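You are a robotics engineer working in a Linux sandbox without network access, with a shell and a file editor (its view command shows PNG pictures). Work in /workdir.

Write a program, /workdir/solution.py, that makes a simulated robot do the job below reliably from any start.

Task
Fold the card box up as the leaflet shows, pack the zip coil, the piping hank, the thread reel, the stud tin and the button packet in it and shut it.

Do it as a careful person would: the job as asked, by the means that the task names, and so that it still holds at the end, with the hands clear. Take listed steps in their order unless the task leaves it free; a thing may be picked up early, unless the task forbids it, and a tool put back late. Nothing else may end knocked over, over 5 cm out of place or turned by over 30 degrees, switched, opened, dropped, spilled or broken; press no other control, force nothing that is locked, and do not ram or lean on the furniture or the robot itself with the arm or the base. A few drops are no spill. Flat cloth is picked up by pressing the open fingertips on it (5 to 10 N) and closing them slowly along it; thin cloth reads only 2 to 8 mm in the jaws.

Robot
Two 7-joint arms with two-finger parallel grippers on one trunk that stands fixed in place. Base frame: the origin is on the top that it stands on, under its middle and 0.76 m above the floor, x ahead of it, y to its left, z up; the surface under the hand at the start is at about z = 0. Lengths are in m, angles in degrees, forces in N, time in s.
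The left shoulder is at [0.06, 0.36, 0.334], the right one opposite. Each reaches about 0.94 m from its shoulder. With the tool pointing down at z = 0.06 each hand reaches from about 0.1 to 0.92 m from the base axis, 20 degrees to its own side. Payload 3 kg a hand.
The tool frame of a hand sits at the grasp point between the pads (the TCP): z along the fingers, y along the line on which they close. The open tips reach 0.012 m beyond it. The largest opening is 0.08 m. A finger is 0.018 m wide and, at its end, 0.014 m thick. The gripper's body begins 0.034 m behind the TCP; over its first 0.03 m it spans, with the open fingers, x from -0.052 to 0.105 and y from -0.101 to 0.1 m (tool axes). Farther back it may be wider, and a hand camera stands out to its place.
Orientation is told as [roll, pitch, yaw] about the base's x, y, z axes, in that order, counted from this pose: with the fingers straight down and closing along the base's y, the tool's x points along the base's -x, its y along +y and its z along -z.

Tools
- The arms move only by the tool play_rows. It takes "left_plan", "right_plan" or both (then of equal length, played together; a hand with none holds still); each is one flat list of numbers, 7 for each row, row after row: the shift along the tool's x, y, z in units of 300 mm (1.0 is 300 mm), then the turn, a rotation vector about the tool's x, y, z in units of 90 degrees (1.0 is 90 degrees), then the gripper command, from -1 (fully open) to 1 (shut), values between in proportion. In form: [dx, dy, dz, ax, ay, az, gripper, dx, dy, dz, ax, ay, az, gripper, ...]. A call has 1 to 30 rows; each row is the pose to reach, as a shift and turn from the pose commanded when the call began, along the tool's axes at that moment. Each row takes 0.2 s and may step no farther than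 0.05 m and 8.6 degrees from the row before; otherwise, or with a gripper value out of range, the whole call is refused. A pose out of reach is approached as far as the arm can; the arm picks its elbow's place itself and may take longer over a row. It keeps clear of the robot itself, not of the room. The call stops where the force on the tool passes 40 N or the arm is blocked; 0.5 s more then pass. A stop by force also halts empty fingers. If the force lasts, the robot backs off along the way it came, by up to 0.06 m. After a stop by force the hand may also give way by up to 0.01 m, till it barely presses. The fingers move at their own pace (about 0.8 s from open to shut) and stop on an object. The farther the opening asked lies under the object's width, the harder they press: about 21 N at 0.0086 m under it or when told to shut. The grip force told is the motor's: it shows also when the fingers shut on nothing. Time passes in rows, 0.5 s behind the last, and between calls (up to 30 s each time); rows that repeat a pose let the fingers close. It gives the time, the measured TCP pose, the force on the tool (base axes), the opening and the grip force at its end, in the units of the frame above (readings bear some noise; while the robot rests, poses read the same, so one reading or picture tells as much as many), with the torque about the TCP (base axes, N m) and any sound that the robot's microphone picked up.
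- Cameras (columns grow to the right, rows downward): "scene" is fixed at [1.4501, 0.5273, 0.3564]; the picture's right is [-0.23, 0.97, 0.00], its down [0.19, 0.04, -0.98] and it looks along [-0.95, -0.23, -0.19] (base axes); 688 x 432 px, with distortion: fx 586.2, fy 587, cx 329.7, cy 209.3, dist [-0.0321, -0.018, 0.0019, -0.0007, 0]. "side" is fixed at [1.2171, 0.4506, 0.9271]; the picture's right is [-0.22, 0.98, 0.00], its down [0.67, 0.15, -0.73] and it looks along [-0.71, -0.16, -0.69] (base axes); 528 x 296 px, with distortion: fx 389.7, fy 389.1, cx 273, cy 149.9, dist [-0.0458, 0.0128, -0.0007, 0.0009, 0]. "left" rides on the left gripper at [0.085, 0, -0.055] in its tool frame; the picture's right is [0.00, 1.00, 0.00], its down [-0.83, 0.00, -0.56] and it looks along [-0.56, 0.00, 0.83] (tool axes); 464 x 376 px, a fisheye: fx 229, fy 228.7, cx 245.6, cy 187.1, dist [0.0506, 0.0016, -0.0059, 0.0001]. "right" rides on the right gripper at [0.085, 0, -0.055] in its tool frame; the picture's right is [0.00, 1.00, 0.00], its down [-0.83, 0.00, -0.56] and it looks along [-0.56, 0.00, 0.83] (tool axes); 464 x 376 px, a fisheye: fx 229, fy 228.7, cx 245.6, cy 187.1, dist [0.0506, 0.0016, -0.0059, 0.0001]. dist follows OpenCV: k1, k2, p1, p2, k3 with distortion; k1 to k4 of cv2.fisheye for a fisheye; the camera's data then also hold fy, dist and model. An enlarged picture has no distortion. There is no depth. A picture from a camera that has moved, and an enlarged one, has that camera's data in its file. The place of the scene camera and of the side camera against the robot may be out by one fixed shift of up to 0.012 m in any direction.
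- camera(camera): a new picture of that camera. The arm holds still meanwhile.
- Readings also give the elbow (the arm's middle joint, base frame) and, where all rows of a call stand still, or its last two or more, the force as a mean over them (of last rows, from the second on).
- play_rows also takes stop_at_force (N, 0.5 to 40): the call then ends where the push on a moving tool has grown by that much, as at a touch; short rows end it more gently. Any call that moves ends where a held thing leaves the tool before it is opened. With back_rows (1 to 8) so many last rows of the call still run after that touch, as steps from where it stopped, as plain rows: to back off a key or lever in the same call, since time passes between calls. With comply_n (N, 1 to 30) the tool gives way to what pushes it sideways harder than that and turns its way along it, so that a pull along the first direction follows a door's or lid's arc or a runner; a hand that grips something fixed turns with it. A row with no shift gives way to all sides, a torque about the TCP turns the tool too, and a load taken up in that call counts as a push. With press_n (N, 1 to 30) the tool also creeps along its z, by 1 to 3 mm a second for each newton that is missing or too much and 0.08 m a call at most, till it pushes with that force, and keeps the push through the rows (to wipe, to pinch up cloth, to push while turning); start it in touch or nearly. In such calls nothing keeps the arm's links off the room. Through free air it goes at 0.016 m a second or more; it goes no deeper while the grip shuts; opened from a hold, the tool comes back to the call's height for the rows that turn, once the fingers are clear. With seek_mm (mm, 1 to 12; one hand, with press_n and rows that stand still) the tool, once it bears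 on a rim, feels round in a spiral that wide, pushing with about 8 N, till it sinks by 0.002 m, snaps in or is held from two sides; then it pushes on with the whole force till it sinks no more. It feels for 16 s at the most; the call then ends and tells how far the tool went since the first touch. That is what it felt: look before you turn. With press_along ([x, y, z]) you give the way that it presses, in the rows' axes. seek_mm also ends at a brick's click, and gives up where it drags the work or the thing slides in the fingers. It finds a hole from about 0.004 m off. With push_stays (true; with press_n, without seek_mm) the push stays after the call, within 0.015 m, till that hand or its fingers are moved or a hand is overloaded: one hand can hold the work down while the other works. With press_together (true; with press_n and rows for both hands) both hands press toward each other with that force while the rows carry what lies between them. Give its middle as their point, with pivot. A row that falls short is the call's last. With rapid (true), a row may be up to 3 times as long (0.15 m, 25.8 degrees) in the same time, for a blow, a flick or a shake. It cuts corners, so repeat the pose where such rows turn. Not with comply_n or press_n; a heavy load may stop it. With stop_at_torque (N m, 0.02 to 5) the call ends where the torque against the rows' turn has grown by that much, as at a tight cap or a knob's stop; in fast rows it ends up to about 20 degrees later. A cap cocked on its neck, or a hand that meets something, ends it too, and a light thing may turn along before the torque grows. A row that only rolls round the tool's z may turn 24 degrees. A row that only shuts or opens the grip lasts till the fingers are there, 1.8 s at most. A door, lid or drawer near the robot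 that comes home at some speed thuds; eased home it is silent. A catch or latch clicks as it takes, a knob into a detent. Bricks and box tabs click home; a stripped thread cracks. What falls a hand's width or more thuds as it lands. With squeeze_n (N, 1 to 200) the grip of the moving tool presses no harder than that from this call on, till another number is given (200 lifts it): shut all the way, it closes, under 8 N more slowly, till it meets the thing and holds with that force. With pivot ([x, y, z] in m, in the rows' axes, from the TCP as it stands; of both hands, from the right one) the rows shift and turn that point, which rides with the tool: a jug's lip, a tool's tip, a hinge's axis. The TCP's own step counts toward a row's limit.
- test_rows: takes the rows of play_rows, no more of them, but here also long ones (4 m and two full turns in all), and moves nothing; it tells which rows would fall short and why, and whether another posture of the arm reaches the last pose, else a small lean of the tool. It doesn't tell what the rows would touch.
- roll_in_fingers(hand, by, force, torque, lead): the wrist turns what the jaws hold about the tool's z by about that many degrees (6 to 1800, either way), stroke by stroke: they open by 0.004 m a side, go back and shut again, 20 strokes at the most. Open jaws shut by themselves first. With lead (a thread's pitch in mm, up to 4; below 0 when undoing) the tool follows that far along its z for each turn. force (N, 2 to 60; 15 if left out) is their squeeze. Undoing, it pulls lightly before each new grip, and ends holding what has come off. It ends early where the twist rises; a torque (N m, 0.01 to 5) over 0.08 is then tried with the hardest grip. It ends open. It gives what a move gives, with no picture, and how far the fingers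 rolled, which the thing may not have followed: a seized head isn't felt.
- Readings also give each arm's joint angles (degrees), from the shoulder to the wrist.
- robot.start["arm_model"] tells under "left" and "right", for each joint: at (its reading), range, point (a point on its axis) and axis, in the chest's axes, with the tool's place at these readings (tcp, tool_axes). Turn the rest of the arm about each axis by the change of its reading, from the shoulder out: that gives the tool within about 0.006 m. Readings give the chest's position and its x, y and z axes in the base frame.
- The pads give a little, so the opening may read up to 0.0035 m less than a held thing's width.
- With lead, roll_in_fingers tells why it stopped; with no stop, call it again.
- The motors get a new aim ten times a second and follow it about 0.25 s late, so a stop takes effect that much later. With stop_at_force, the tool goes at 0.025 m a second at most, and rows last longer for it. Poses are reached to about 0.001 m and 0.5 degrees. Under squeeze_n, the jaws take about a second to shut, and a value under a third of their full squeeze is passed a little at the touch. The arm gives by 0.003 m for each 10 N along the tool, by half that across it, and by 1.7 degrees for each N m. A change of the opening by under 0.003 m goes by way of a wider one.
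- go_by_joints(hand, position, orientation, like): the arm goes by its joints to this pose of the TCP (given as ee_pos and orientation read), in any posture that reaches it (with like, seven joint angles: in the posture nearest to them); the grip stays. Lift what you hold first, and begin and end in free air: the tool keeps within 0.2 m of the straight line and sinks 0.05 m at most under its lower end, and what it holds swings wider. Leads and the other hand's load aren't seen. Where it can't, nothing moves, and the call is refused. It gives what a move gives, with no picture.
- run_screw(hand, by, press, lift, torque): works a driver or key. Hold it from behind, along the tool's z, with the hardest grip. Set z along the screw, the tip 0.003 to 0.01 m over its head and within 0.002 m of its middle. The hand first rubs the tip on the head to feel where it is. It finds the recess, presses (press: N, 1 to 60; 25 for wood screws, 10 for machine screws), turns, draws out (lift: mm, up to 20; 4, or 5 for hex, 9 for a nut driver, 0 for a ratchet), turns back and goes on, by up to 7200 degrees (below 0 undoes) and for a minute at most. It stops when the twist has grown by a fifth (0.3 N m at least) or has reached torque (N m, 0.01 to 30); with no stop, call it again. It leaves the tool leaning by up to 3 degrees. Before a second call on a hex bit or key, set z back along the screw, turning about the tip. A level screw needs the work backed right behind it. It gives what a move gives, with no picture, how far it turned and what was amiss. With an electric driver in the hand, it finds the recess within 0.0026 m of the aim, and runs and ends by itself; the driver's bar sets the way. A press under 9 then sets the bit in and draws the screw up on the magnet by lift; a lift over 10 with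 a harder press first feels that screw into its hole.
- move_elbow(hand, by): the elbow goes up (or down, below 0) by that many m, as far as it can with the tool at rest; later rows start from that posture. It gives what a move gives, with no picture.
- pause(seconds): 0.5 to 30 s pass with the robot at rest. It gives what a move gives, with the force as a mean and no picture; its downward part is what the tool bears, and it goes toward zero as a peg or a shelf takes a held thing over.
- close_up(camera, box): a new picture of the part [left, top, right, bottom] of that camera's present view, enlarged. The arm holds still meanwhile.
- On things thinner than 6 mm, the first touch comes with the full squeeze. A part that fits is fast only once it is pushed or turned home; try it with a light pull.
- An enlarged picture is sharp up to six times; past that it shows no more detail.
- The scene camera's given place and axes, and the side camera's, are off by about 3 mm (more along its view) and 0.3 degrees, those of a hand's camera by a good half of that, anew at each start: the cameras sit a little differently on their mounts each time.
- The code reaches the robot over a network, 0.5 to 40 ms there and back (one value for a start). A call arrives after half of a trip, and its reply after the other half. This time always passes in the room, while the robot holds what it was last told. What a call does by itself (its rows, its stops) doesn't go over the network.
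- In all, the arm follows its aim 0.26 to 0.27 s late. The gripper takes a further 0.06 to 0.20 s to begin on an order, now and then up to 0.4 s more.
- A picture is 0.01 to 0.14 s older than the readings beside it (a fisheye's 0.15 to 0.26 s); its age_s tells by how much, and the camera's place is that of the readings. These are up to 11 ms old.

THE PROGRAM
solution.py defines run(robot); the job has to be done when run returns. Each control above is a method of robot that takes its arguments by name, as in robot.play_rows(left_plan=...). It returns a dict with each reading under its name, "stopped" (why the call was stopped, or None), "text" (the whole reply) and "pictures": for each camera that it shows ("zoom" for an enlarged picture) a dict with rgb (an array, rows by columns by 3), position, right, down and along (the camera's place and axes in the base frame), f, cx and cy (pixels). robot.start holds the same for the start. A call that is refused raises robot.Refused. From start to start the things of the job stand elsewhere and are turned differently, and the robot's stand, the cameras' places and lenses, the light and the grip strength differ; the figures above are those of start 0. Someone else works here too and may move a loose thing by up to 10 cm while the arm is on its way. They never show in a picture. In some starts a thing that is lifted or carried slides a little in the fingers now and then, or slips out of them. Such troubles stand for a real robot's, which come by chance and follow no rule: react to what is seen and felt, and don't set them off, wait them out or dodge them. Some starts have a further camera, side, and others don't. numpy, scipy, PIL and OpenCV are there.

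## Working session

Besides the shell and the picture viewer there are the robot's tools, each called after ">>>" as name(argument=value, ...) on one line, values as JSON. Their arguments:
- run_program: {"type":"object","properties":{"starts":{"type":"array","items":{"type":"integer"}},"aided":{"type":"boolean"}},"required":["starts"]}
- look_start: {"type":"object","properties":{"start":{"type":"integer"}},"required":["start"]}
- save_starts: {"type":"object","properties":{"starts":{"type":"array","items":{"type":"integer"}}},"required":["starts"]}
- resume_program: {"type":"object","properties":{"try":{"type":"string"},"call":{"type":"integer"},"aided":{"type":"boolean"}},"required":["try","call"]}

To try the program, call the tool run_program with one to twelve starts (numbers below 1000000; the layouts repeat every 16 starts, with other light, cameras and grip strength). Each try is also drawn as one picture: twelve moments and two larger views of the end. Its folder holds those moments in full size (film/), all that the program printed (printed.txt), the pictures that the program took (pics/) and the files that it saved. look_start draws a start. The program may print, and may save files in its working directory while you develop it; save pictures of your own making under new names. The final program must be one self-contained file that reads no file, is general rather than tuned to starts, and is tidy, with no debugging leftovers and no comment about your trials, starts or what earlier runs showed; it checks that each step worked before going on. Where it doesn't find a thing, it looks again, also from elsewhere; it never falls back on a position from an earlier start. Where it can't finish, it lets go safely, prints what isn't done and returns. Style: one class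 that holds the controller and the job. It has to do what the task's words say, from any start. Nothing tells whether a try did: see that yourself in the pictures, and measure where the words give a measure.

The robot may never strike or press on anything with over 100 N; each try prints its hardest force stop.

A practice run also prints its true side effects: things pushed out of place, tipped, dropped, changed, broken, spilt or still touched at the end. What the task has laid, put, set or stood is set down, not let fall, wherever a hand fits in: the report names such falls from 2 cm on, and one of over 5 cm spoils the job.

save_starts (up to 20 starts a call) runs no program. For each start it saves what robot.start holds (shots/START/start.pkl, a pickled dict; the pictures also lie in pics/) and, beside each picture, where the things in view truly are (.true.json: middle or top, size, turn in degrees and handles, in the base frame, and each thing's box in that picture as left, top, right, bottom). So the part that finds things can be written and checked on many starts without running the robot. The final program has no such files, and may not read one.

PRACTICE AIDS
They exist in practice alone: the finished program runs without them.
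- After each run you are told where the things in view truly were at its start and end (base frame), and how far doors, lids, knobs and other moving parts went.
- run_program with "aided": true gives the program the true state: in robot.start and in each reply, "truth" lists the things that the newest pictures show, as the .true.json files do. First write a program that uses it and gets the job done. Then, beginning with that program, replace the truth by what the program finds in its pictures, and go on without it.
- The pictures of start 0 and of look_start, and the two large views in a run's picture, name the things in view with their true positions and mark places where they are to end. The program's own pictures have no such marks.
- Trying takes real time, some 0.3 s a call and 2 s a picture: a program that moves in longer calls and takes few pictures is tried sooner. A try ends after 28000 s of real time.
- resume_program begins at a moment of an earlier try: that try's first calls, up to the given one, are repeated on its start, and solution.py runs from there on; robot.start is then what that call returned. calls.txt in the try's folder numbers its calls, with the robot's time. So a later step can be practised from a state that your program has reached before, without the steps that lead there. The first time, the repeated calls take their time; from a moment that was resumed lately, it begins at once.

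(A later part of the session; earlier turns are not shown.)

```bash
cd /workdir && cat src/1_arm.py src/2_card.py
```

```text
"""Folds a card mailer box as its leaflet shows, packs five sewing notions in it and shuts it.

The box has its own frame: origin under the middle of its floor, X from the lid towards the front wall, Y towards the
right side, Z up. Its place on the table is (x, y, yaw). Every fold is described in that frame as a list of options
for the hand that works and for the hand that holds the card down. The controller looks for a place at which both arms
can carry out one pair of options, slides the box there, folds, and checks the result in its pictures.
"""
import contextlib
import functools
import itertools
import re

import cv2
import numpy as np
from scipy import ndimage, sparse
from scipy.sparse.csgraph import dijkstra
from scipy.spatial.transform import Rotation

X, Y, Z = np.eye(3)
HANDS = ("left", "right")
OTHER = {"left": "right", "right": "left"}
DOWN = np.diag([-1.0, 1.0, -1.0])


# ---------------------------------------------------------------------------------------------------------- geometry

def turn(axis, degrees):
    x, y, z = axis
    k = np.array([[0, -z, y], [z, 0, -x], [-y, x, 0]]) / (x * x + y * y + z * z) ** 0.5
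    a = np.radians(degrees)
    return np.eye(3) + np.sin(a) * k + (1 - np.cos(a)) * k @ k


def cross(a, b):
    return a[..., [1, 2, 0]] * b[..., [2, 0, 1]] - a[..., [2, 0, 1]] * b[..., [1, 2, 0]]


def dot(a, b):
    return np.einsum("...i,...i", a, b)


def norm(a):
    return np.sqrt(dot(a, a))


def unit(a):
    return a / norm(a)[..., None]


def block_distance(points, block):
    """Signed distance of points from a block (rotation, shift, low corner, high corner)."""
    rotation, shift, low, high = block
    x, y, z = np.abs(rotation.T @ (points - shift).reshape(-1, 3).T - (low + high)[:, None] / 2) - (high - low)[:, None] / 2
    outside = np.sqrt(np.maximum(x, 0) ** 2 + np.maximum(y, 0) ** 2 + np.maximum(z, 0) ** 2)
    return (outside + np.minimum(np.maximum(np.maximum(x, y), z), 0)).reshape(points.shape[:-1])


def sphere_gap(a, a_radii, b, b_radii):
    """Least distance between two sets of spheres, less what the robot itself keeps between its parts."""
    square = (a * a).sum(-1)[..., :, None] + (b * b).sum(-1)[..., None, :] - 2 * a @ np.swapaxes(b, -1, -2)
    return (np.sqrt(np.maximum(square, 0)) - a_radii[:, None] - b_radii).min((-1, -2)) - 0.022


def place_frame(place):
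    return turn(Z, place[2]), np.array([place[0], place[1], 0.0])


def place_span(a, b):
    """How far apart two places are, a turn counted by the way that the walls make."""
    d = np.abs(np.asarray(a) - b)
    return np.hypot(d[..., 0], d[..., 1]) + 0.002 * d[..., 2]


def place_line(a, b, step):
    return a + (b - a) * np.linspace(0, 1, int(place_span(a, b) / step) + 2)[:, None]


# -------------------------------------------------------------------------------------------------------------- arms

LINK_A = (0, 0, 0, 0.0825, -0.0825, 0, 0.088)
LINK_D = (0.333, 0, 0.316, 0, 0.384, 0, 0)
LINK_TWIST = np.radians([0, -90, 90, 90, -90, 90, 90])
TOOL = np.array([[-1, 0, 0, 0], [0, -1, 0, 0], [0, 0, 1, 0.207], [0, 0, 0, 1]])
FOOT = {"left": np.array([0.06, 0.36, 0.001]), "right": np.array([0.06, -0.36, 0.001])}
SIGNS = {"left": np.array([-1, 1, -1, -1, -1, -1, -1]), "right": np.array([1, 1, 1, -1, 1, -1, 1])}
OFFSETS = np.array([0, 0, 0, 0, 0, 180, 0])
LIMITS = {hand: np.radians([[-164, -99, -164, -174, -164, 1, low], [164, 99, 164, -6, 164, 213, low + 328]])
          for hand, low in (("left", -119), ("right", -209))}
PARKED = {"left": np.radians([(35, -25, 0, -135, 0, 110, 30), (75, -20, 0, -125, 0, 105, 60), (0, -15, 0, -105, 0, 90, 0)]),
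          "right": np.radians([(30, -25, 0, -115, 0, 90, 0), (45, -20, 0, -95, 0, 75, 0), (0, -30, 0, -115, 0, 85, 0)])}

# Spheres that cover the right arm (link, x, y, z, radius); link 7 is the hand. The left arm is its mirror image.
SPHERES = np.array(
    [(0, 0, -.08, 0, .055), (0, 0, -.03, 0, .06), (0, 0, 0, -.12, .06), (0, 0, 0, -.17, .06),
     (1, 0, 0, .03, .055), (1, 0, 0, .08, .055), (1, 0, -.06, .03, .055), (1, 0, -.12, 0, .055), (1, 0, -.17, 0, .055),
     (2, 0, 0, -.06, .05), (2, 0, 0, -.1, .06), (2, .08, .06, 0, .052), (2, .08, .02, 0, .052),
     (3, 0, 0, .02, .052), (3, 0, 0, .06, .052), (3, -.08, .095, 0, .055), (3, -.08, .06, 0, .052),
     (4, 0, .03, 0, .05), (4, 0, .082, 0, .05), (4, 0, 0, -.22, .052), (4, 0, .052, -.18, .04), (4, 0, .08, -.14, .032),
     (4, 0, .087, -.1, .032), (4, 0, .093, -.055, .034),
     (5, 0, 0, .009, .05), (5, .088, .035, 0, .045), (5, .088, 0, 0, .045), (5, .088, -.03, 0, .045),
     (7, 0, 0, -.127, .045), (7, .085, 0, -.06, .024), (7, .055, 0, -.085, .022), (7, -.034, 0, -.055, .021)]
    + [(7, 0, y, z, .028) for y in (-.078, -.04, 0, .04, .078) for z in (-.055, -.08)])
LINK = SPHERES[:, 0].astype(int)
RADII = SPHERES[:, 4].astype(np.float32)
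SHOULDER, ARM, WRIST, PALM = LINK <= 1, LINK >= 2, LINK >= 4, LINK == 7
MIRROR = np.where(((LINK % 2 == 0) | PALM)[:, None], [1, -1, 1], [1, 1, -1])
SPHERE_MAP = {hand: np.einsum("nk,nj->kjn", np.eye(8)[LINK], np.c_[SPHERES[:, 1:4] * mirror, np.ones(len(LINK))])
              .reshape(32, -1).astype(np.float32) for hand, mirror in (("left", MIRROR), ("right", 1))}


def joint_frames(hand, joints):
    """The frames of the seven links and of the tool, for any stack of postures."""
    joints = np.asarray(joints)
    links = np.zeros(joints.shape + (4, 4))
    c, s, ca, sa = np.cos(joints), np.sin(joints), np.cos(LINK_TWIST), np.sin(LINK_TWIST)
    links[..., 0, 0], links[..., 0, 1], links[..., 0, 3], links[..., 3, 3] = c, -s, LINK_A, 1
    links[..., 1, 0], links[..., 1, 1], links[..., 1, 2], links[..., 1, 3] = s * ca, c * ca, -sa, -sa * LINK_D
    links[..., 2, 0], links[..., 2, 1], links[..., 2, 2], links[..., 2, 3] = s * sa, c * sa, ca, ca * LINK_D
    links[..., 0, :3, 3] += FOOT[hand]
    frames = list(itertools.accumulate(np.moveaxis(links, -3, 0), np.matmul))
    return np.stack(frames + [frames[-1] @ TOOL], -3)


def arm_spheres(hand, joints):
    rows = np.swapaxes(joint_frames(hand, joints)[..., :3, :], -2, -3).astype(np.float32)
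    return np.swapaxes((rows.reshape(-1, 32) @ SPHERE_MAP[hand]).reshape(*rows.shape[:-2], -1), -1, -2)


def tip_spheres(points, rotations, width):
    """Spheres of 0.014 m radius round the fingers."""
    local = np.array([(0, side * (width / 2 + out), z) for side in (1, -1) for out, z in ((0.006, 0.0), (0.013, -0.02))])
    return points[..., None, :] + local @ np.swapaxes(rotations, -1, -2)


def solve_arm(hand, points, rotations, step):
    """Postures that reach the poses, for angles of the last joint `step` degrees apart, with the index of their pose."""
    low, high = LIMITS[hand]
    grid, inwards = np.arange(low[6], high[6], np.radians(step)), FOOT[hand] + 0.333 * Z - points + 0.207 * rotations[..., 2]
    in_plane = np.arctan2(-dot(rotations[..., 1], inwards), dot(rotations[..., 0], inwards))
    index, q7 = np.repeat(np.arange(len(points)), len(grid)), (grid + (in_plane[:, None] - low[6]) % np.radians(step)).ravel()
    x7, y7, z7 = -rotations[index, :, 0], -rotations[index, :, 1], rotations[index, :, 2]
    c7, s7 = np.cos(q7)[:, None], np.sin(q7)[:, None]
    x6, y6, z6 = c7 * x7 - s7 * y7, -z7, s7 * x7 + c7 * y7
    to_shoulder = FOOT[hand] + 0.333 * Z - (points[index] - 0.207 * z7 - 0.088 * x6)
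    reach, upper, lower = norm(to_shoulder), np.hypot(0.316, 0.0825), np.hypot(0.384, 0.0825)
    found = []
    with np.errstate(invalid="ignore"):
        q4 = (np.arccos((upper ** 2 + lower ** 2 - reach ** 2) / (2 * upper * lower))
              + np.arctan2(0.316, 0.0825) + np.arctan2(0.384, 0.0825) - 2 * np.pi)
        lean = np.arctan2(0.0825, 0.384) + np.arccos((reach ** 2 + lower ** 2 - upper ** 2) / (2 * reach * lower))
        along, across = dot(to_shoulder, x6), dot(to_shoulder, y6)
        spread = np.arccos(-reach * np.cos(lean) / np.hypot(along, across))
        c4, s4 = np.cos(q4)[:, None], np.sin(q4)[:, None]
        for wrist in (1, -1):
            q6 = (np.arctan2(along, across) + wrist * spread + 0.5) % (2 * np.pi) - 0.5
            c6, s6 = np.cos(q6)[:, None], np.sin(q6)[:, None]
            z5, x5 = s6 * x6 + c6 * y6, c6 * x6 - s6 * y6
            x4 = unit(to_shoulder - dot(to_shoulder, z5)[:, None] * z5)
            q5 = np.arctan2(-dot(x5, cross(x4, z5)), dot(x5, x4))
            x3, z3 = c4 * x4 - s4 * z5, s4 * x4 + c4 * z5
            for shoulder in (1, -1):
                q1 = np.arctan2(shoulder * z3[:, 1], shoulder * z3[:, 0])
                z2 = np.stack([-np.sin(q1), np.cos(q1), 0 * q1], 1)
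                q3 = np.arctan2(dot(x3, z2), dot(x3, cross(z2, z3)))
                found.append(np.stack([q1, shoulder * np.arccos(z3[:, 2]), q3, q4, q5, q6, q7], 1))
    joints = np.vstack(found)
    good = ((joints > low) & (joints < high)).all(1) & (np.abs(joints[:, [0, 2, 4]]) < [2.0, 1.35, 2.2]).all(1)
    return joints[good], np.tile(index, 4)[good]


def follow(hand, joints, points, rotations):
    """Where rows take the postures on their way to the poses, and by how much they miss."""
    for _ in range(4):
        frames = joint_frames(hand, joints)
        axes, tool = frames[:, :7, :3, 2], frames[:, 7]
        jacobian = np.concatenate([cross(axes, tool[:, None, :3, 3] - frames[:, :7, :3, 3]), axes], 2)
        error = np.c_[points - tool[:, :3, 3], cross(np.swapaxes(tool[:, :3, :3], 1, 2), np.swapaxes(rotations, 1, 2)).sum(1) / 2]
        square = np.swapaxes(jacobian, 1, 2) @ jacobian + 1e-4 * np.eye(6)
        joints = joints + (jacobian @ np.linalg.solve(square, error[..., None]))[..., 0]
    return joints, np.abs(error).max(1)


# -------------------------------------------------------------------------------------------------------------- hand

TIP = 0.0123
PAD = 0.0145
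BODY = np.array(
    [(side * x, y, z) for y in np.linspace(-0.1, 0.1, 21) for side in (1, -1)
     for x, z in ((.006, -.0345), (.019, -.0345), (.023, -.046), (.026, -.06), (.027, -.08), (.028, -.105))]
    + [(0, y, z) for y in (-0.101, 0.101) for z in (-.046, -.06, -.08, -.1)]
    + [(x, y, z) for y in (-0.016, 0, 0.016) for x, z in ((-.052, -.045), (-.04, -.045), (-.052, -.06), (-.052, -.081), (.075, -.063),
                                                          (.096, -.049), (.11, -.069), (.06, -.077), (.04, -.087))])


def finger_points(width, step=0.0115):
    """Points on the two fingers at an opening, in the tool's frame."""
    points = []
    for z in np.arange(TIP, -0.0346, -step):
        outer = PAD + np.clip((-0.0055 - z) * 0.55, 0, 0.0105)
        inner, half = (0.0, 0.009) if z > -0.0056 else (outer - 0.011, 0.01)
        points += [(x, y, z) for x in (-half, half) for y in np.linspace(inner, outer, 4)] + [(0, outer, z)]
    points = np.array(points) + Y * width / 2
    return np.vstack([points, points * [1, -1, 1]])


SHUT_FINGERS = finger_points(0, 0.0015)


def lowest_point(points):
    """The middle of the lowest of the points."""
    bottom = points[:, 2].min()
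    return np.r_[points[points[:, 2] < bottom + 0.001, :2].mean(0), bottom]


def pointing_down(closing):
    return np.stack([cross(closing, -Z), closing, -Z], 1)


def leanings(yaws, pitches, rolls=(0,)):
    return [(turn(Z, yaw) @ DOWN @ turn(X, roll) @ turn(Y, pitch), abs(pitch) + abs(roll))
            for yaw in yaws for pitch in pitches for roll in rolls]


def above(point, height=0.115):
    return np.r_[point[:2], max(height, point[2] + 0.03)]


# -------------------------------------------------------------------------------------------------------------- card

def rectangle(x0, x1, y0, y1):
    return [(x0, y0), (x1, y0), (x1, y1), (x0, y1)]


def blank():
    """The panels of the flat blank, in mm: parent, a point of the crease, the way out from it, outline."""
    panels = {"floor": (None, (0, 0), (1, 0), rectangle(-86.5, 86.5, -101.5, 101.5)),
              "front wall": ("floor", (86.5, 0), (1, 0), rectangle(86.5, 139.5, -103, 103)),
              "wall top": ("front wall", (139.5, 0), (1, 0), rectangle(139.5, 146.5, -99, 99)),
              "inner wall": ("wall top", (146.5, 0), (1, 0), rectangle(146.5, 197.5, -98, 98)),
              "back wall": ("floor", (-86.5, 0), (-1, 0), rectangle(-139.5, -86.5, -103, 103)),
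              "lid": ("back wall", (-139.5, 0), (-1, 0), rectangle(-304, -139.5, -96, 96)),
              "tuck": ("lid", (-304, 0), (-1, 0), [(-304, -93), (-304, 93), (-353, 82), (-353, -82)])}
    for side, s in (("left", -1), ("right", 1)):
        panels[f"{side} side"] = ("floor", (0, 101.5 * s), (0, s), rectangle(-83.5, 83.5, 101.5 * s, 154.5 * s))
        panels[f"{side} wing"] = ("lid", (-238, 96 * s), (0, s),
                                  [(-146, 96 * s), (-299, 96 * s), (-281, 143.5 * s), (-195, 143.5 * s)])
        for end, e in (("front", 1), ("back", -1)):
            outline = [(83.5, 104.5), (143, 104.5), (143, 143), (124, 153), (83.5, 153)]
            panels[f"{side} {end} ear"] = (f"{side} side", (83.5 * e, 128.7 * s), (e, 0), [(x * e, y * s) for x, y in outline])
    return {name: (parent, np.r_[point, 1.5] / 1000, np.r_[way, 0.0], np.array(outline) / 1000)
            for name, (parent, point, way, outline) in panels.items()}


PANELS = blank()
SIDES = ("left side", "right side")
CARD = 0.003
WALL = 0.053
BOUNDS = {name: (np.r_[outline.min(0), 0], np.r_[outline.max(0), CARD]) for name, (*_, outline) in PANELS.items()}
# A wall that is raised by the edge of a panel farther out: the second crease and that panel.
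CHAINS = {"front wall": ("wall top", "inner wall"), "back wall": ("lid", "lid")}
SLOT_X, SLOT_SPAN = 0.0808, 0.074
LIFT = 52
# The folds in their order: how far the hand takes each, how the card then comes to rest, and the least that will do.
EARS = ("left front ear", "right front ear", "left back ear", "right back ear")
FOLDS = ([(name, 176, {name: 88}, 72) for name in SIDES] + [(name, 150, {name: 76}, 60) for name in EARS[:2]]
         + [(name, 125, {name: 90}, 83) for name in EARS[2:]]
         + [("front wall", 115, {"front wall": 44, "wall top": 13, "inner wall": 0}, 30),
            ("inner wall", 180, dict.fromkeys(("front wall", "wall top", "inner wall", *SIDES, *EARS[:2]), 90), 80),
            ("tuck", 182, {"tuck": 90}, 70), ("left wing", 182, {"left wing": 90}, 85), ("right wing", 182, {"right wing": 90}, 85),
            ("back wall", 125, {"back wall": 44, "lid": 14}, 30)])
OVERFOLD, SPRUNG, LEAST = ({fold[0]: fold[i] for fold in FOLDS} for i in (1, 2, 3))


def panel_frames(angles):
    """Rotation and shift of every panel in the box's frame."""
    frames = {}
    for name, (parent, point, way, _) in PANELS.items():
        if parent is None:
            frames[name] = np.eye(3), np.zeros(3)
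        else:
            fold, (rotation, shift) = turn((way[1], -way[0], 0), angles.get(name, 0)), frames[parent]
            frames[name] = rotation @ fold, shift + rotation @ (point - fold @ point)
    return frames


def raised_blocks(angles):
    return {name: (rotation, shift, *BOUNDS[name]) for name, (rotation, shift) in panel_frames(angles).items()
< truncated lines 288-370 >
...15, 30, 42, 54)):
        pose = np.array([x, y, 0.043]), turn(Y, lean) @ pointing_down(flip * Y)
        room = min(hand_room(*pose, 0.01, b, (SIDES[y > 0],)) for b in blocks)
        if room > 0.003:
            options.append(option([pose], merit + min(room, 0.01), pinch=True))
    return bundle(options, 0.03)


def flap_state(angles, name, angle):
    if name in CHAINS:
        return {**angles, CHAINS[name][1]: 0, name: min(angle, 90), CHAINS[name][0]: max(angle - 90, 0)}
    return {**angles, name: angle}


def edge_height(name, angle):
    a = np.radians(angle)
    return CARD / 2 + reach_of(name) * np.sin(a) - CARD / 2 * np.cos(a)


def flap_pose(angles, name, style, angle):
    """The pose of the shut hand when it has pushed a flap up by its edge, and then over, to that angle."""
    point, axis, out, _ = crease(name, angles)
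    lean = style["lean"] * np.interp(angle, [45, 110], [0.5 * (name == "back wall"), 1])
    rotation, along = turn(axis, -lean) @ style["upright"], style["along"]
    cloud = SHUT_FINGERS @ rotation.T
    sole = cloud[SHUT_FINGERS[:, 2] > TIP - 0.0001]
    lead = lowest_point(sole[sole @ out < (sole @ out).min() + 0.001])
    foot, length, a = (point + axis * along) * [1, 1, 0], reach_of(name), np.radians(angle)
    state, panel = flap_state(angles, name, angle), CHAINS.get(name, (name,))[-1]
    if name in CHAINS and angle > 90:
        radial, normal = Z * np.sin(a) + out * np.cos(a), out * np.sin(a) - Z * np.cos(a)
        return foot + Z * (WALL + CARD / 2) + radial * (length - WALL - 0.014) + normal * 0.002 - lead, rotation
    deepest = 0.016 if name in CHAINS else 0.009
    bite = np.interp(angle, [33, 55], [min(edge_height(name, angles[name]) - 0.0005, deepest), deepest])
    height = min(edge_height(name, min(angle, 90)) - bite, length - 0.0125)
    lever = length - np.interp(angle, [135, 165], [0.011, 0.011 if name in SIDES else 0.018])
    pressed = CARD / 2 + lever * np.sin(a)
    if angle > 90:
        height = min(height, pressed)
    if angle <= 120:
        start = foot + out * (length + 0.05) + Z * height - lead
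        return start - out * first_touch(start + cloud - Z * 0.0005, -out, panel, state), rotation
    start = foot + out * lever * np.cos(a) * min(1, height / pressed) + Z * 0.1 - lead
    return start - Z * first_touch(start + cloud, -Z, panel, state), rotation


def flap_job(angles, name):
    """Raising a flat flap: one pair of bundles for each point of its edge, the holder in line with it."""
    (point, axis, out, _), goal = crease(name, angles), OVERFOLD[name]
    alongs, backs, asides = {"side": ((-0.055, 0, 0.055), (0.1, 0.135, 0.168), (0,)),
                             "wall": ((-0.055, 0, 0.055), (0.125, 0.145, 0.16), (-0.02, 0, 0.02)),
                             "tuck": ((-0.05, 0, 0.05), (0.125, 0.145), (-0.035, 0, 0.035)),
                             "wing": ((0,), (0.1, 0.13, 0.16), (-0.015, 0, 0.015))}[name.split()[-1]]
    keys = (20, 40, 57, 74, 90, (90 + goal) / 2) if name == "back wall" else (45, 90, (90 + goal) / 2)[:2 + (name in CHAINS)]
    keys = [angles[name]] + [key for key in keys if key > angles[name] + 5] + [goal]
    states = [flap_state(angles, name, key) for key in keys]
    blocks = [raised_blocks(state) for state in states]
    touched = [other for other in PANELS if name in (other, PANELS[other][0])] + list(CHAINS.get(name, ())) + ["tuck"]
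    rotations = [(turn(out, lean) @ pointing_down(flip * axis), -0.0002 * abs(lean))
                 for flip in (1, -1) for lean in (-15, -8, 0, 8, 15)]
    if name not in CHAINS:
        rotations += [(turn(out, lean) @ pointing_down(flip * out), -0.0002 * abs(lean) - 0.008)
                      for flip in (1, -1) for lean in (-40, -30, -15, 0, 15, 30, 40)]
    pairs = []
    for along in alongs:
        options = []
        for (upright, merit), lean in itertools.product(rotations, (0, 15, 32) if name in CHAINS else (0,) if name in SIDES else (0, 15)):
            style = dict(upright=upright, along=along, lean=lean)
            poses = [flap_pose(angles, name, style, key) for key in keys]
            poses[0] = poses[0][0] + out * 0.006, poses[0][1]
            if np.isfinite([p for p, _ in poses]).all():
                room = min(hand_room(*pose, 0, b, touched) for pose, b in zip(poses, blocks))
                if room > 0.002:
                    options.append(option(poses + poses[-3:-2], merit + min(room, 0.01), style=style))
        held = [(*(point + axis * (along + aside) - out * back)[:2], -0.2 * abs(aside) - 0.05 * back) for back in backs for aside in asides]
        clamped = [(x, y, -0.05 * abs(axis[1] * along - y)) for x in (0.02, 0.045) for y in (-0.1015, 0.1015)]
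        hold = clamp_options(states, clamped) if name == "back wall" else hold_options(held, states)
        pairs.append((bundle(options), hold))
    return dict(pairs=pairs, states=states + [flap_state(angles, name, angle) for angle in (20, 70) if angle > angles[name]],
                yaws=(50, 999) if PANELS[name][0] == "lid" else (-999, 999))


def ear_state(angles, name, angle, side_angle=85):
    return {**angles, name: angle, PANELS[name][0]: side_angle}


def ear_pose(angles, name, style, angle, side_angle=85):
    """The pose of the hand that pinches an ear by its top edge and so also holds its side nearly upright."""
    side, point, way, _ = PANELS[name]
    (rotation, shift), up = panel_frames(ear_state(angles, name, angle, side_angle))[name], PANELS[side][2]
    axes = np.stack([cross(style["flip"] * Z, -up), style["flip"] * Z, -up], 1) @ turn(Y, style["lean"])
    return shift + rotation @ (point + 0.044 * way + 0.017 * up), rotation @ axes


def crimp_pose(name, style, ahead, inward):
    """The pose of jaws that straddle a side wall, so far ahead of a back ear's crease and so far inside the wall."""
    side, point, *_ = PANELS[name]
    return np.array([point[0] + ahead, 0, 0.042]) + PANELS[side][2] * (0.1015 - inward), ear_pose({}, name, style, 0, 90)[1]


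def ear_job(angles, name):
    keys = np.linspace(min(angles[name], 80), OVERFOLD[name], 5)
    states = [ear_state(angles, name, key) for key in keys]
    blocks = [raised_blocks(state) for state in states]
    options = []
    for flip, lean in itertools.product((1, -1), (-14, 0, 14)):
        style = dict(flip=flip, lean=lean)
        poses = [ear_pose(angles, name, style, key) for key in keys]
        if name in EARS[2:]:
            poses += [poses[2], crimp_pose(name, style, -0.04, 0.015), crimp_pose(name, style, 0.033, 0)]
        if min(hand_room(*pose, CARD, b, (name, PANELS[name][0])) for pose, b in zip(poses, blocks + blocks[2:])) > 0.002:
            options.append(option(poses + poses[-2 if name in EARS[2:] else -3:][:1], -0.0005 * abs(lean), style=style))
    hinge = crease(name, angles)[0][:2]
    flat = [x for x, panel in ((-0.22, "lid"), (-0.17, "lid"), (-0.115, "back wall"), (-0.05, "floor"), (0, "floor"), (0.05, "floor"),
                               (0.115, "front wall"), (0.17, "inner wall")) if panel not in blocks[0]]
    spots = [(x, y, 0) for x in flat for y in (-0.07, 0, 0.07) if 0.16 < norm(hinge - (x, y)) < 0.32]
    return dict(pairs=[(bundle(options, 0.05), hold_options(spots, states[::4], range(0, 360, 60)))], states=states[::2])


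def jaw_pose(upright, along, x, z, width, tilt=0):
    """The pose of a hand across the front wall whose pad nearer the lid has its lower edge at (x, z); lengths in mm."""
    lean = turn(Y, -tilt)
    return (np.array([x, along, z]) + lean[:, 0] * width / 2) / 1000 + lean[:, 2] * TIP, lean @ upright


def roll_path(angles):
    """The way (x, z, opening, tilt) of the jaw that takes the inner wall over the ears and down."""
    over = {0: (86.5, 100.7, 64), 19: (72, 95.6, 64), 40: (59, 86.6, 64), 64: (49, 73, 64), 84: (43, 60, 64), 123: (41, 45, 58),
            124: (44, 35, 48), 140: (48, 26, 44, 6.5), 150: (53, 19, 40, 13)}
    wall, bend = angles["front wall"], min(angles["wall top"] + 0.88 * angles["inner wall"], 105)
    if bend < 35:
        arc = zip((96, 96, 96, 97, 98, 100), np.radians([18, 30, 45, 60, 75, 88]))
        return [(101 + r * np.cos(a), 1.5 + r * np.sin(a), 64) for r, a in arc] + list(over.values())
    arc = zip(np.radians(np.linspace(wall, 90, 4)), np.radians(bend + np.array([-20, 4, 8, 12])))
    return ([(86.5 + 53 * np.cos(a) + 40 * np.cos(a + b), 1.5 + 53 * np.sin(a) + 40 * np.sin(a + b), 64) for a, b in arc]
            + [stop for reached, stop in over.items() if reached > bend + 17])


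# The jaws close tilted, so that their pads shift the inner wall upwards; its tabs would otherwise dig into the floor.
CLOSING_PATH = [(x, z, (92 - x) / 0.975, 13) for x, z in ((60, 19), (67, 21), (73, 23), (78, 25))]


def roll_job(angles):
    path = roll_path(angles)
    keys = [path[0], path[len(path) // 3], path[-5], path[-1], (83.5, 10, 0)]
    options = [option([jaw_pose(pointing_down(flip * X), along, *key) for key in keys], -abs(along) * 0.0001, along=along)
               for flip in (1, -1) for along in (-20, 0, 20)]
    state = flap_state(angles, "front wall", 180)
    spots = [(x, y, 0.05 * x - 0.1 * abs(y)) for x in (-0.23, -0.17, -0.115) for y in (-0.06, 0, 0.06)]
    return dict(pairs=[(bundle(options, 0.064), hold_options(spots, [state]))], states=[state])


def lift_pose(angles, wing, style, angle):
    """The pose of the hand that lifts the lid by a wing, which may turn in its jaws."""
    rotation, shift = panel_frames({**flap_state(angles, "back wall", angle), wing: 90})[wing]
    lean = np.interp(angle, [0, LIFT], style["leans"])
    return shift + rotation @ (PANELS[wing][1] + 0.042 * PANELS[wing][2] + 0.015 * X), turn(Y, lean) @ pointing_down(style["flip"] * Y)


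def lift_job(angles):
    """Breaking the back wall's crease; the holder stands on the side of the wing that is lifted."""
    keys = (angles["back wall"], LIFT / 2, LIFT)
    states = [flap_state(angles, "back wall", key) for key in keys]
    pairs = []
    for wing, y in (("left wing", -0.1015), ("right wing", 0.1015)):
        options = []
        for flip, leans in itertools.product((1, -1), itertools.product((-35, -15, 0), (8, 20))):
            style = dict(flip=flip, leans=leans)
            poses = [lift_pose(angles, wing, style, key) for key in keys]
            if min(hand_room(*pose, CARD, raised_blocks(state), (wing,)) for pose, state in zip(poses, states)) > 0.002:
                options.append(option(poses, 0.0001 * (leans[1] - leans[0]), style=style, wing=wing))
        pairs.append((bundle(options, 0.04), clamp_options(states, [(x, y, -0.1 * x) for x in (-0.04, -0.015, 0.01)])))
    return dict(pairs=pairs, states=states)


def fold_job(angles, name):
    if name == "back wall" and angles[name] < 8:
        return lift_job(angles)
    return roll_job(angles) if name == "inner wall" else (ear_job if name in EARS else flap_job)(angles, name)


def shut_path(angles):
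    """The way of the open hand that shuts the lid: the rear finger pushes it, the front one steers the tuck in."""
    corner = 1000 * crease("tuck", angles)[0][[0, 2]]
    arc = [(-93 + r * np.cos(a), 55.5 + r * np.sin(a)) for r, a in zip((140, 138, 132, 122, 105), np.radians([95, 80, 65, 50, 37]))]
    stops = [corner + (-18, 40), corner + (-18, -14)] + [p for p in arc if p[0] > corner[0]] + [(-9.5, 98), (-9.5, 76), (4, 66), (4, 58)]
    return [jaw_pose(DOWN, 0, x, z, 80)[0] for x, z in stops]


def shut_job(angles):
    path, options = shut_path(angles), []
    for flip, lean, along in itertools.product((1, -1), (-8, 0, 12, 22), (-0.04, 0, 0.04)):
        rotation = turn(X, flip * lean) @ pointing_down(flip * X)
        offset = Y * along - lowest_point(SHUT_FINGERS @ rotation.T) - Z * TIP
        options.append(dict(poses=[(path[i] + offset, rotation) for i in (0, 1, 3, -4, -1)], offset=offset,
                            merit=-0.0005 * abs(lean) - 0.1 * abs(along)))
    return dict(pairs=[(bundle(options, 0.08), None)], states=[angles] + [{**angles, "back wall": 85, "lid": b} for b in (15, 50)])


# What is packed, in order: its width between the jaws, its other side (None if it is round), its height, its spot in the box.
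GOODS = {"thread reel": (0.038, None, 0.028, (-0.001, 0.012)),
         "piping hank": (0.052, 0.066, 0.024, (-0.037, -0.043)),
         "button packet": (0.055, 0.040, 0.024, (-0.048, 0.041)),
         "zip coil": (0.050, None, 0.026, (0.041, -0.043)),
         "stud tin": (0.050, None, 0.022, (0.041, 0.043))}
GRIP_HEIGHT = 0.024


def pack_job(angles, name, packed):
    """Setting a thing down in the box. Only the left hand reaches all of the tray; near its own foot it has to lean."""
    width, length, height, spot = GOODS[name]
    options, blocks = [], raised_blocks(angles)
    for other in packed:
        half = np.array([GOODS[other][1] or GOODS[other][0], GOODS[other][0], 0]) / 2
        blocks[other] = np.eye(3), np.r_[GOODS[other][3], CARD], -half, half + Z * GOODS[other][2]
    foot = np.array([(x * (length or 0.8 * width) / 2, y * width / 2, -GRIP_HEIGHT) for x in (1, -1) for y in (1, -1)])
    for flip, pitch, roll in itertools.product((1, -1), (0, -14, 14), (0, -10, 10, -19, 19)):
        tilt = turn(X, roll) @ turn(Y, pitch)
        rotation, point = tilt @ pointing_down(flip * Y), np.r_[spot, CARD] - tilt[2] @ foot[(foot @ tilt[2]).argmin()] * Z
        point[:2] += tilt[:2, 2] * (GRIP_HEIGHT - height / 2)
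        rooms = [hand_room(point + Z * rise, rotation, width + 0.009, blocks, packed) for rise in (0, 0.003, 0.045, 0.09)]
        if min(rooms[1:]) > 0.002:
            options.append(option([(point + Z * 0.003 * (rooms[0] < 0.002), rotation)], -0.0008 * np.hypot(pitch, roll)))
    return dict(pairs=[(bundle(options, 0.06), None)], states=[angles], hands=("left",), yaws=(-115, 115))


def grip_options(angles):
    """Grips by which the box can be slid: across the two slots while it is flat, then on a wall."""
    grips = []
    if max(angles["left side"], angles["right side"]) < 55:
        for rotation, lean in leanings((0, 180), (-42, -33, 33, 42)):
            point = np.array([SLOT_X, 0, CARD]) - lowest_point(finger_points(0.079, 0.003) @ rotation.T)
            grips.append(dict(pose=(point, rotation), merit=0, panel="floor", width=0.079))
    for name in (side for side in SIDES if angles[side] >= 55):
        point, axis, out, _ = crease(name, angles)
        inwards = turn(axis, 0 if angles["inner wall"] > 80 else 2.5)
        for along, flip, lean in itertools.product((-0.04, 0, 0.04), (1, -1), (-30, -15, 0, 15, 30)):
            grips.append(dict(pose=(point + inwards @ Z * 0.042 + axis * along, inwards @ turn(out, lean) @ pointing_down(flip * out)),
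                              merit=-0.0002 * abs(lean), panel=name, width=0.044))
    blocks = raised_blocks(angles)
    return [g for g in grips if hand_room(*g["pose"], g["width"], blocks, (g["panel"],)) > 0.002]
```

```bash
cd /workdir && sed -n 45,150p src/2_card.py
```

```text
def panel_frames(angles):
    """Rotation and shift of every panel in the box's frame."""
    frames = {}
    for name, (parent, point, way, _) in PANELS.items():
        if parent is None:
            frames[name] = np.eye(3), np.zeros(3)
        else:
            fold, (rotation, shift) = turn((way[1], -way[0], 0), angles.get(name, 0)), frames[parent]
            frames[name] = rotation @ fold, shift + rotation @ (point - fold @ point)
    return frames


def raised_blocks(angles):
    return {name: (rotation, shift, *BOUNDS[name]) for name, (rotation, shift) in panel_frames(angles).items()
            if rotation[2, 2] < 0.995}


def crease(name, angles):
    """A point of a panel's crease, the crease's axis, and the way out and the normal that the panel has unfolded."""
    parent, point, way, _ = PANELS[name]
    rotation, shift = panel_frames(angles)[parent]
    return shift + rotation @ point, rotation @ cross(way, Z), rotation @ way, rotation @ Z


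def reach_of(name):
    """How far the edge by which a panel is raised lies from its crease."""
    _, point, way, _ = PANELS[name]
    return ((PANELS[CHAINS.get(name, (name,))[-1]][3] - point[:2]) @ way[:2]).max()


def card_rim(angles):
    """Points along the edges of all panels."""
    points = []
    for name, (rotation, shift) in panel_frames(angles).items():
        outline = np.c_[PANELS[name][3], np.full(len(PANELS[name][3]), CARD / 2)]
        for a, b in zip(outline, np.roll(outline, -1, 0)):
            points.append(shift + np.linspace(a, b, int(norm(b - a) / 0.035) + 1, endpoint=False) @ rotation.T)
    return np.vstack(points)


def hand_room(points, rotation, width, blocks, touched=()):
    """Clearance of the hand from the table and from raised panels; the fingers may meet those in `touched`."""
    cloud = np.vstack([BODY, finger_points(width)]) @ rotation.T
    body = np.arange(len(cloud)) < len(BODY)
    room = points[..., 2] + cloud[body, 2].min() - 0.004
    for name, (frame, shift, low, high) in blocks.items():
        top = shift[2] + np.maximum(frame[2] * low, frame[2] * high).sum()
        near = (cloud[:, 2] + points[..., 2].min() < top + 0.012) & (body | (name not in touched))
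        if near.any():
            room = np.minimum(room, block_distance(points[..., None, :] + cloud[near], (frame, shift, low, high)).min(-1))
    return room


def first_touch(cloud, way, name, angles):
    """How far the points go along a way till they meet a panel (NaN if they pass it)."""
    (rotation, shift), (low, high) = panel_frames(angles)[name], BOUNDS[name]
    local, way = (cloud - shift) @ rotation, way @ rotation
    way = np.where(np.abs(way) < 1e-9, 1e-9, way)
    a, b = (low - local) / way, (high - local) / way
    enter, leave = np.minimum(a, b).max(1), np.maximum(a, b).min(1)
    return enter[enter <= leave].min() if (enter <= leave).any() else np.nan


# ------------------------------------------------------------------------------------------------ how folds are made

def option(poses, merit, **details):
    """One way for a hand to do a step: it comes down on the first of the poses, passes through the others and rises."""
    first, last = ([(above(point), rotation)] for point, rotation in (poses[0], poses[-1]))
    return dict(poses=first + poses + last * (len(poses) > 1), merit=merit, **details)


def bundle(options, width=0.0):
    return dict(options=options, width=width, merit=np.array([o["merit"] for o in options]),
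                points=np.array([[p for p, _ in o["poses"]] for o in options]),
                rotations=np.array([[r for _, r in o["poses"]] for o in options]))


def hold_options(spots, states, yaws=range(0, 360, 45)):
    """Shut fingers pressing the card on the table at one of the spots (x, y, merit), clear of the card in all states.

    A side that stands loose may be leaned outwards a little.
    """
    blocks = [raised_blocks({**state, **{side: 70 for side in SIDES if 70 < state[side] == states[0][side] and states[0]["front wall"] < 80}})
              for state in states]
    options = []
    for rotation, lean in leanings(yaws, (-35, -20, 0, 20, 35), (0, -14, 14) if "tuck" in blocks[0] else (0,)):
        points = np.array([(x, y, CARD) for x, y, _ in spots]) - lowest_point(SHUT_FINGERS @ rotation.T)
        rooms = np.min([hand_room(points, rotation, 0, b) for b in blocks], 0)
        options += [option([(point, rotation)], spot[2] + min(room, 0.01) - 0.0002 * lean)
                    for point, room, spot in zip(points, rooms, spots) if room > 0.004]
    return bundle(options)


def clamp_options(states, spots):
    """Jaws that pinch a side wall at one of the spots (x, y, merit) and lean out of the way of the lid."""
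    options, blocks = [], [raised_blocks(state) for state in states]
    for (x, y, merit), flip, lean in itertools.product(spots, (1, -1), (0, 15, 30, 42, 54)):
        pose = np.array([x, y, 0.043]), turn(Y, lean) @ pointing_down(flip * Y)
        room = min(hand_room(*pose, 0.01, b, (SIDES[y > 0],)) for b in blocks)
        if room > 0.003:
            options.append(option([pose], merit + min(room, 0.01), pinch=True))
    return bundle(options, 0.03)
```

```bash
cd /workdir && sed -n 1,260p src/4_motion.py
```

```text
# -------------------------------------------------------------------------------------------------------- controller

LATTICE = np.stack(np.meshgrid(np.arange(0.12, 0.47, 0.015), np.arange(0.07, 0.54, 0.015), np.arange(-186, 181, 6),
                               indexing="ij"), -1)


class BoxPacker:
    """The controller and the job. A stopped move raises InterruptedError, a step that can't be done RuntimeError."""

    def __init__(self, robot):
        self.robot = robot
        self.readings = dict(robot.start)
        self.aim = {hand: self.pose(hand) for hand in HANDS}
        self.opening = {hand: min(self.readings[f"{hand}_grip_width"], 0.08) for hand in HANDS}
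        self.random = np.random.default_rng(0)
        self.busy, self.gripping, self.shunned, self.heard = [], {}, [], ""
        self.place = None
        self.angles = dict.fromkeys(PANELS, 0.0)
        self.leaflet = self.leaflet_foot = self.tray = self.table_edge = None

    # ------------------------------------------------------------------------------------------ readings and moves

    def call(self, control, **arguments):
        reply = getattr(self.robot, control)(**arguments)
        self.readings.update(reply)
        self.heard += "".join(line for line in reply["text"].splitlines() if line.startswith("heard"))
        return reply

    def pose(self, hand):
        rotation = Rotation.from_euler("xyz", self.readings[f"{hand}_orientation"], degrees=True).as_matrix() @ DOWN
        return np.array(self.readings[f"{hand}_ee_pos"]), rotation

    def joints(self, hand):
        return np.radians(SIGNS[hand] * self.readings[f"{hand}_joint angles"] + OFFSETS)

    def force(self, hand):
        return np.array(self.readings[f"{hand}_force"])

    def on_table(self, point, rotation=np.eye(3)):
        """A pose given in the box's frame, in the base frame."""
        frame, origin = place_frame(self.place)
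        return origin + frame @ point, frame @ rotation

    def play(self, hand, rows, **options):
        """Plays rows of (point, rotation, opening). Card may slip from the jaws unheeded unless they have taken it."""
        while rows:
            part, (origin, axes) = rows[:30], self.aim[hand]
            plan = [np.r_[axes.T @ (p - origin) / 0.3, Rotation.from_matrix(axes.T @ r).as_rotvec() / (np.pi / 2), 1 - w / 0.04]
                    for p, r, w in part]
            reply = self.call("play_rows", **{f"{hand}_plan": np.concatenate(plan).tolist()}, **options)
            stop = reply["stopped"] or ("out of reach" if "out of reach" in reply["text"] else "")
            self.aim[hand], self.opening[hand], rows = part[-1][:2], part[-1][2], rows[30:]
            if stop:
                self.aim.update({h: self.pose(h) for h in HANDS if h == hand or "force" in stop})
                slip = re.search(r"row (\d+).*left the tool", stop)
                if not slip or hand in self.gripping:
                    raise InterruptedError(stop)
                rows = part[max(int(slip[1]) - 2, 0):] + rows

    def move(self, hand, *stops, step=0.04, **options):
        """Goes straight from stop to stop; each is a point or a dict of `point`, `rotation`, `opening`, `step`."""
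        (point, rotation), opening, rows = self.aim[hand], self.opening[hand], []
        for stop in stops:
            stop = stop if isinstance(stop, dict) else dict(point=stop)
            goal, facing, opening = stop.get("point", point), stop.get("rotation", rotation), stop.get("opening", opening)
            spin = Rotation.from_matrix(rotation.T @ facing).as_rotvec()
            count = max(1, int(np.ceil(max(norm(goal - point) / stop.get("step", step), np.degrees(norm(spin)) / 8))))
            rows += [(point + (goal - point) * k, rotation @ Rotation.from_rotvec(spin * k).as_matrix(), opening)
                     for k in np.arange(1, count + 1) / count]
            point, rotation = goal, facing
        self.play(hand, rows, **options)

    def grip(self, hand, opening, rows=4, **options):
        self.play(hand, [(*self.aim[hand], opening)] * rows, **options)

    def push(self, hand, way, newtons, step, ease=False):
        """Creeps along a way until the hand pushes with that force, or back if it may ease; tells whether it does."""
        for _ in range(6):
            missing = newtons + self.force(hand) @ way
            if ease and missing < -3:
                self.move(hand, self.aim[hand][0] + way * missing / 4000, step=step)
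                return True
            if missing < 1.5 + 0.04 * newtons:
                return True
            self.move(hand, self.aim[hand][0] + way * np.clip(missing / 3000, 0.001, 0.0035), step=step)
        return False

    def take(self, hand, rows=5, squeeze=200):
        """Shuts the jaws and gives the width of what they hold."""
        self.gripping[hand] = 0.08
        self.grip(hand, 0, rows, squeeze_n=squeeze)
        self.gripping[hand] = np.clip(self.readings[f"{hand}_grip_width"] + 0.009, 0.03, 0.08)
        return self.readings[f"{hand}_grip_width"]

    def release(self, hand):
        if hand in self.gripping:
            self.grip(hand, self.gripping[hand], 3, squeeze_n=200)
            del self.gripping[hand]

    def let_go(self):
        """Opens what grips and lifts the hands that are at work, the one that came last first."""
        while self.busy:
            hand = self.busy.pop()
            for aside in (0, 0, 0.02, 0.04):
                with contextlib.suppress(InterruptedError):
                    self.release(hand)
                    point = self.pose(hand)[0]
                    point += aside * unit((point - FOOT[OTHER[hand]]) * [1, 1, 0])
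                    self.move(hand, dict(point=point + Z * 0.003, step=0.004), above(point))
                    break

    # -------------------------------------------------------------------------------------------------- clearances

    def room_for_spheres(self, centres, radii):
        """Clearance of spheres on a forearm or hand from the leaflet, the tray, the robot's pole and its feet."""
        x, y, z = np.moveaxis(centres, -1, 0)
        room = np.minimum(block_distance(centres, self.leaflet) - 0.01, block_distance(centres, self.tray))
        room = np.minimum(room, np.hypot(x + 0.11 * z, y) - np.where(z < 0.16, 0.075, 0.04))
        to_foot = np.sqrt((x - FOOT["left"][0]) ** 2 + (np.abs(y) - FOOT["left"][1]) ** 2 + np.maximum(z - 0.12, 0) ** 2)
        walls = np.minimum(np.minimum(x + 0.21, 0.85 - x), np.minimum(y + 0.53, 0.85 - y))
        return (np.minimum(np.minimum(room, to_foot - 0.107), walls) - radii).min(-1)

    def room_for_arm(self, hand, spheres, blocks):
        """Clearance of an arm from the room, both shoulders and the tall parts of the box."""
        links = ARM & ~PALM
        room = np.minimum(self.room_for_spheres(spheres[..., ARM, :], RADII[ARM]), (spheres[..., links, 2] - RADII[links]).min(-1) - 0.07)
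        room = np.minimum(room, sphere_gap(spheres[..., WRIST, :], RADII[WRIST], spheres[..., SHOULDER, :], RADII[SHOULDER]) + 0.006)
        shoulder = FOOT[OTHER[hand]] + np.outer((0.17, 0.25, 0.333), Z)
        room = np.minimum(room, sphere_gap(spheres[..., ARM, :], RADII[ARM], shoulder, np.full(3, 0.06)))
        for block in blocks:
            room = np.minimum(room, (block_distance(spheres[..., links, :], block) - RADII[links]).min(-1))
        return room

    @staticmethod
    def card_blocks(place, states, least_height=0.0):
        frame, origin = place_frame(place)
        return [(frame @ r, origin + frame @ s, low, high) for state in states for r, s, low, high in raised_blocks(state).values()
                if s[2] + np.maximum(r[2] * low, r[2] * high).sum() > least_height]

    def overhang(self, places, rim):
        """How far the box's weight lies beyond a safe line inside the table's left edge."""
        s = np.sin(np.radians(places[..., 2]))
        weight = np.maximum(-0.04 * s, -0.08 * s) if rim[:, 0].min() < -0.25 else np.maximum(0.035, -0.07 * s)
        return places[..., 1] + weight + 0.035 - self.table_edge

    def room_for_box(self, places, rim, leeway=0.0):
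        """Clearance of the card's rim at the places. What lies flat passes under the robot's foot and pole."""
        yaw = np.radians(places[..., 2:])
        c, s = np.cos(yaw), np.sin(yaw)
        x, y = places[..., :1] + c * rim[:, 0] - s * rim[:, 1], places[..., 1:2] + s * rim[:, 0] + c * rim[:, 1]
        ground = np.stack([x, y, 0 * x], -1)
        room = np.minimum(block_distance(ground, self.leaflet_foot), block_distance(ground + np.outer(rim[:, 2], Z), self.tray))
        up = rim[:, 2] > 0.008
        behind, aside = FOOT["left"][0] - x[..., up], y[..., up] - FOOT["left"][1]
        to_foot = np.hypot(behind - np.clip(behind, 0, 0.1), aside) - 0.078 - 0.3 * np.clip(behind, 0, 0.06)
        room[..., up] = np.minimum(room[..., up], np.minimum(to_foot, np.hypot(x[..., up], y[..., up]) - 0.055))
        return np.minimum(np.minimum(room, x + 0.22).min(-1), leeway - self.overhang(places, rim))

    # ---------------------------------------------------------------------------------------------------- postures

    def postures(self, hand, options, place, blocks, step=9.0, most=60, avoid=None):
        """Postures that carry a hand through options of a bundle: arrays of clearance, merit, option and joint path."""
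        if not options["options"]:
            return None
        frame, origin = place_frame(place)
        points, rotations = origin + options["points"] @ frame.T, frame @ options["rotations"]
        palm = points[..., None, :] + SPHERES[PALM, 1:4] @ np.swapaxes(rotations, -1, -2)
        room = np.minimum(self.room_for_spheres(palm, RADII[PALM]),
                          self.room_for_spheres(tip_spheres(points, rotations, options["width"]), 0.012)).min(1)
        if avoid is not None:
            pressed = points[:, -1, 1] < self.table_edge - 0.015
            apart = sphere_gap(palm[:, -1, None, None], RADII[PALM], avoid[..., WRIST, :], RADII[WRIST]).min(2).max(1)
            room = np.where(pressed, np.minimum(room, apart), -1)
        wrist = norm(points - 0.207 * rotations[..., 2] - FOOT[hand] - 0.333 * Z).min(1)
        rank = np.minimum(room, 0.018) + options["merit"] + 0.3 * np.minimum(wrist - 0.3, 0)
        chosen = [i for i in np.argsort(-rank) if room[i] > -0.003 and wrist[i] > 0.19][:most]
        if not chosen:
            return None
        joints, index = solve_arm(hand, points[chosen, 0], rotations[chosen, 0], step)
        index, (low, high) = np.array(chosen)[index], LIMITS[hand]
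        clear, path = np.minimum(room[index], 0.018), np.zeros((len(index), 0, 7))
        for k in range(points.shape[1]):
            if not len(index):
                return None
            if k:
                joints, miss = follow(hand, joints, points[index, k], rotations[index, k])
                clear = np.where(miss > 0.003, -1, clear)
            slack = np.minimum(joints - low, high - joints)
            slack[:, 3] = np.minimum(2 * slack[:, 3], -0.6 - joints[:, 3])
            clear = np.minimum(clear, np.minimum(0.15 * (slack.min(1) - 0.06), self.room_for_arm(hand, arm_spheres(hand, joints), blocks)))
            path, good = np.concatenate([path, joints[:, None]], 1), clear > -0.003
            joints, index, clear, path = joints[good], index[good], clear[good], path[good]
        if not len(index):
            return None
        start = path[:, 0]
        merit = (options["merit"][index] - 0.004 * start[:, 2] ** 2 - 0.002 * np.abs(start[:, 4]) - 0.008 * (np.abs(start[:, 1]) < 0.1)
                 - 0.001 * np.abs(start - self.joints(hand)).sum(1) + self.random.normal(0, 0.0005, len(index)))
        for posture in (q for name, q in self.shunned if name == hand):
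            merit -= 0.02 * (np.abs(start - posture).max(1) < 0.3)
        return clear, merit, index, path

    def plan_hand(self, hand, work, hold, place, states):
        """The best postures for `hand` to do the work while the other one holds, or keeps away if `hold` is None."""
        other, blocks = OTHER[hand], self.card_blocks(place, states, 0.075)
        found = self.postures(hand, work, place, blocks)
        if found is None:
            return None
        clear, merit, index, path = found
        best = []
        for i in np.argsort(-clear - merit):
            if len(best) < 10 and all(np.abs(path[i, 0] - path[j, 0]).max() > 0.45 for j in best):
                best.append(i)
        spheres = arm_spheres(hand, path[best])
        if hold is None:
            idle = np.vstack([self.joints(other), PARKED[other]])
            room = np.minimum(self.room_in_passing(other, idle, self.card_blocks(place, states)) + 0.01, 0.018)
            partner = room, np.r_[0.006, 0, 0, 0], None, idle[:, None]
        else:
            partner = self.postures(other, hold, place, blocks, 15.0, 36, spheres)
            if partner is None:
                return None
        partner_spheres, plan = arm_spheres(other, partner[3][:, -1]), None
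        for i, poses in zip(best, spheres):
            both, alive = np.minimum(partner[0], clear[i]), np.arange(len(partner[0]))
            for pose in poses[::-1]:
                alive = alive[both[alive] + merit[i] + partner[1][alive] > (plan["score"] if plan else -0.1)]
                if len(alive):
                    both[alive] = np.minimum(both[alive], sphere_gap(partner_spheres[alive], RADII, pose, RADII))
            score = both[alive] + merit[i] + partner[1][alive] + 5 * np.minimum(both[alive], 0)
            if len(alive) and (plan is None or score.max() > plan["score"]):
                j = alive[score.argmax()]
                plan = dict(score=score.max(), clear=both[j], hand=hand, work=work["options"][index[i]],
                            hold=hold and hold["options"][partner[2][j]], postures={hand: path[i, 0], other: partner[3][j, 0]})
        return plan

    def plan_job(self, job, place):
        plans = [self.plan_hand(hand, work, hold, place, job["states"])
                 for work, hold in job["pairs"] for hand in job.get("hands", HANDS)]
        plan = max((p for p in plans if p and p["clear"] > 0), key=lambda p: p["score"], default=None)
        return plan if plan and ("needs" not in job or job["needs"](place)) else None

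    def plan_alone(self, options, width=0.0, hands=HANDS, place=None):
        """The best way for one hand to follow one of the options, which are given in the base frame."""
        place = self.place if place is None else place
        frame, origin = place_frame(place)
        local = [dict(o, poses=[(frame.T @ (p - origin), frame.T @ r) for p, r in o["poses"]]) for o in options]
        return self.plan_job(dict(pairs=[(bundle(local, width), None)], states=[self.angles], hands=hands), place)

    # ------------------------------------------------------------------------------------------------------ travel

    def room_in_passing(self, hand, joints, blocks, other=None):
        spheres, tool = arm_spheres(hand, joints), joint_frames(hand, joints)[:, 7]
        room = self.room_for_arm(hand, spheres, ())
        if other is not None:
            room = np.minimum(room, sphere_gap(spheres, RADII, arm_spheres(OTHER[hand], other), RADII))
        tips = tip_spheres(tool[:, :3, 3], tool[:, :3, :3], self.opening[hand])
        centres, radii = np.concatenate([spheres[:, WRIST], tips], 1), np.r_[RADII[WRIST], np.full(4, 0.016)]
        room = np.minimum(room, np.minimum(self.room_for_spheres(tips, 0.016), (centres[..., 2] - radii).min(-1) - 0.045))
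        for block in blocks:
            room = np.minimum(room, (block_distance(centres, block) - radii).min(-1) - 0.01)
```

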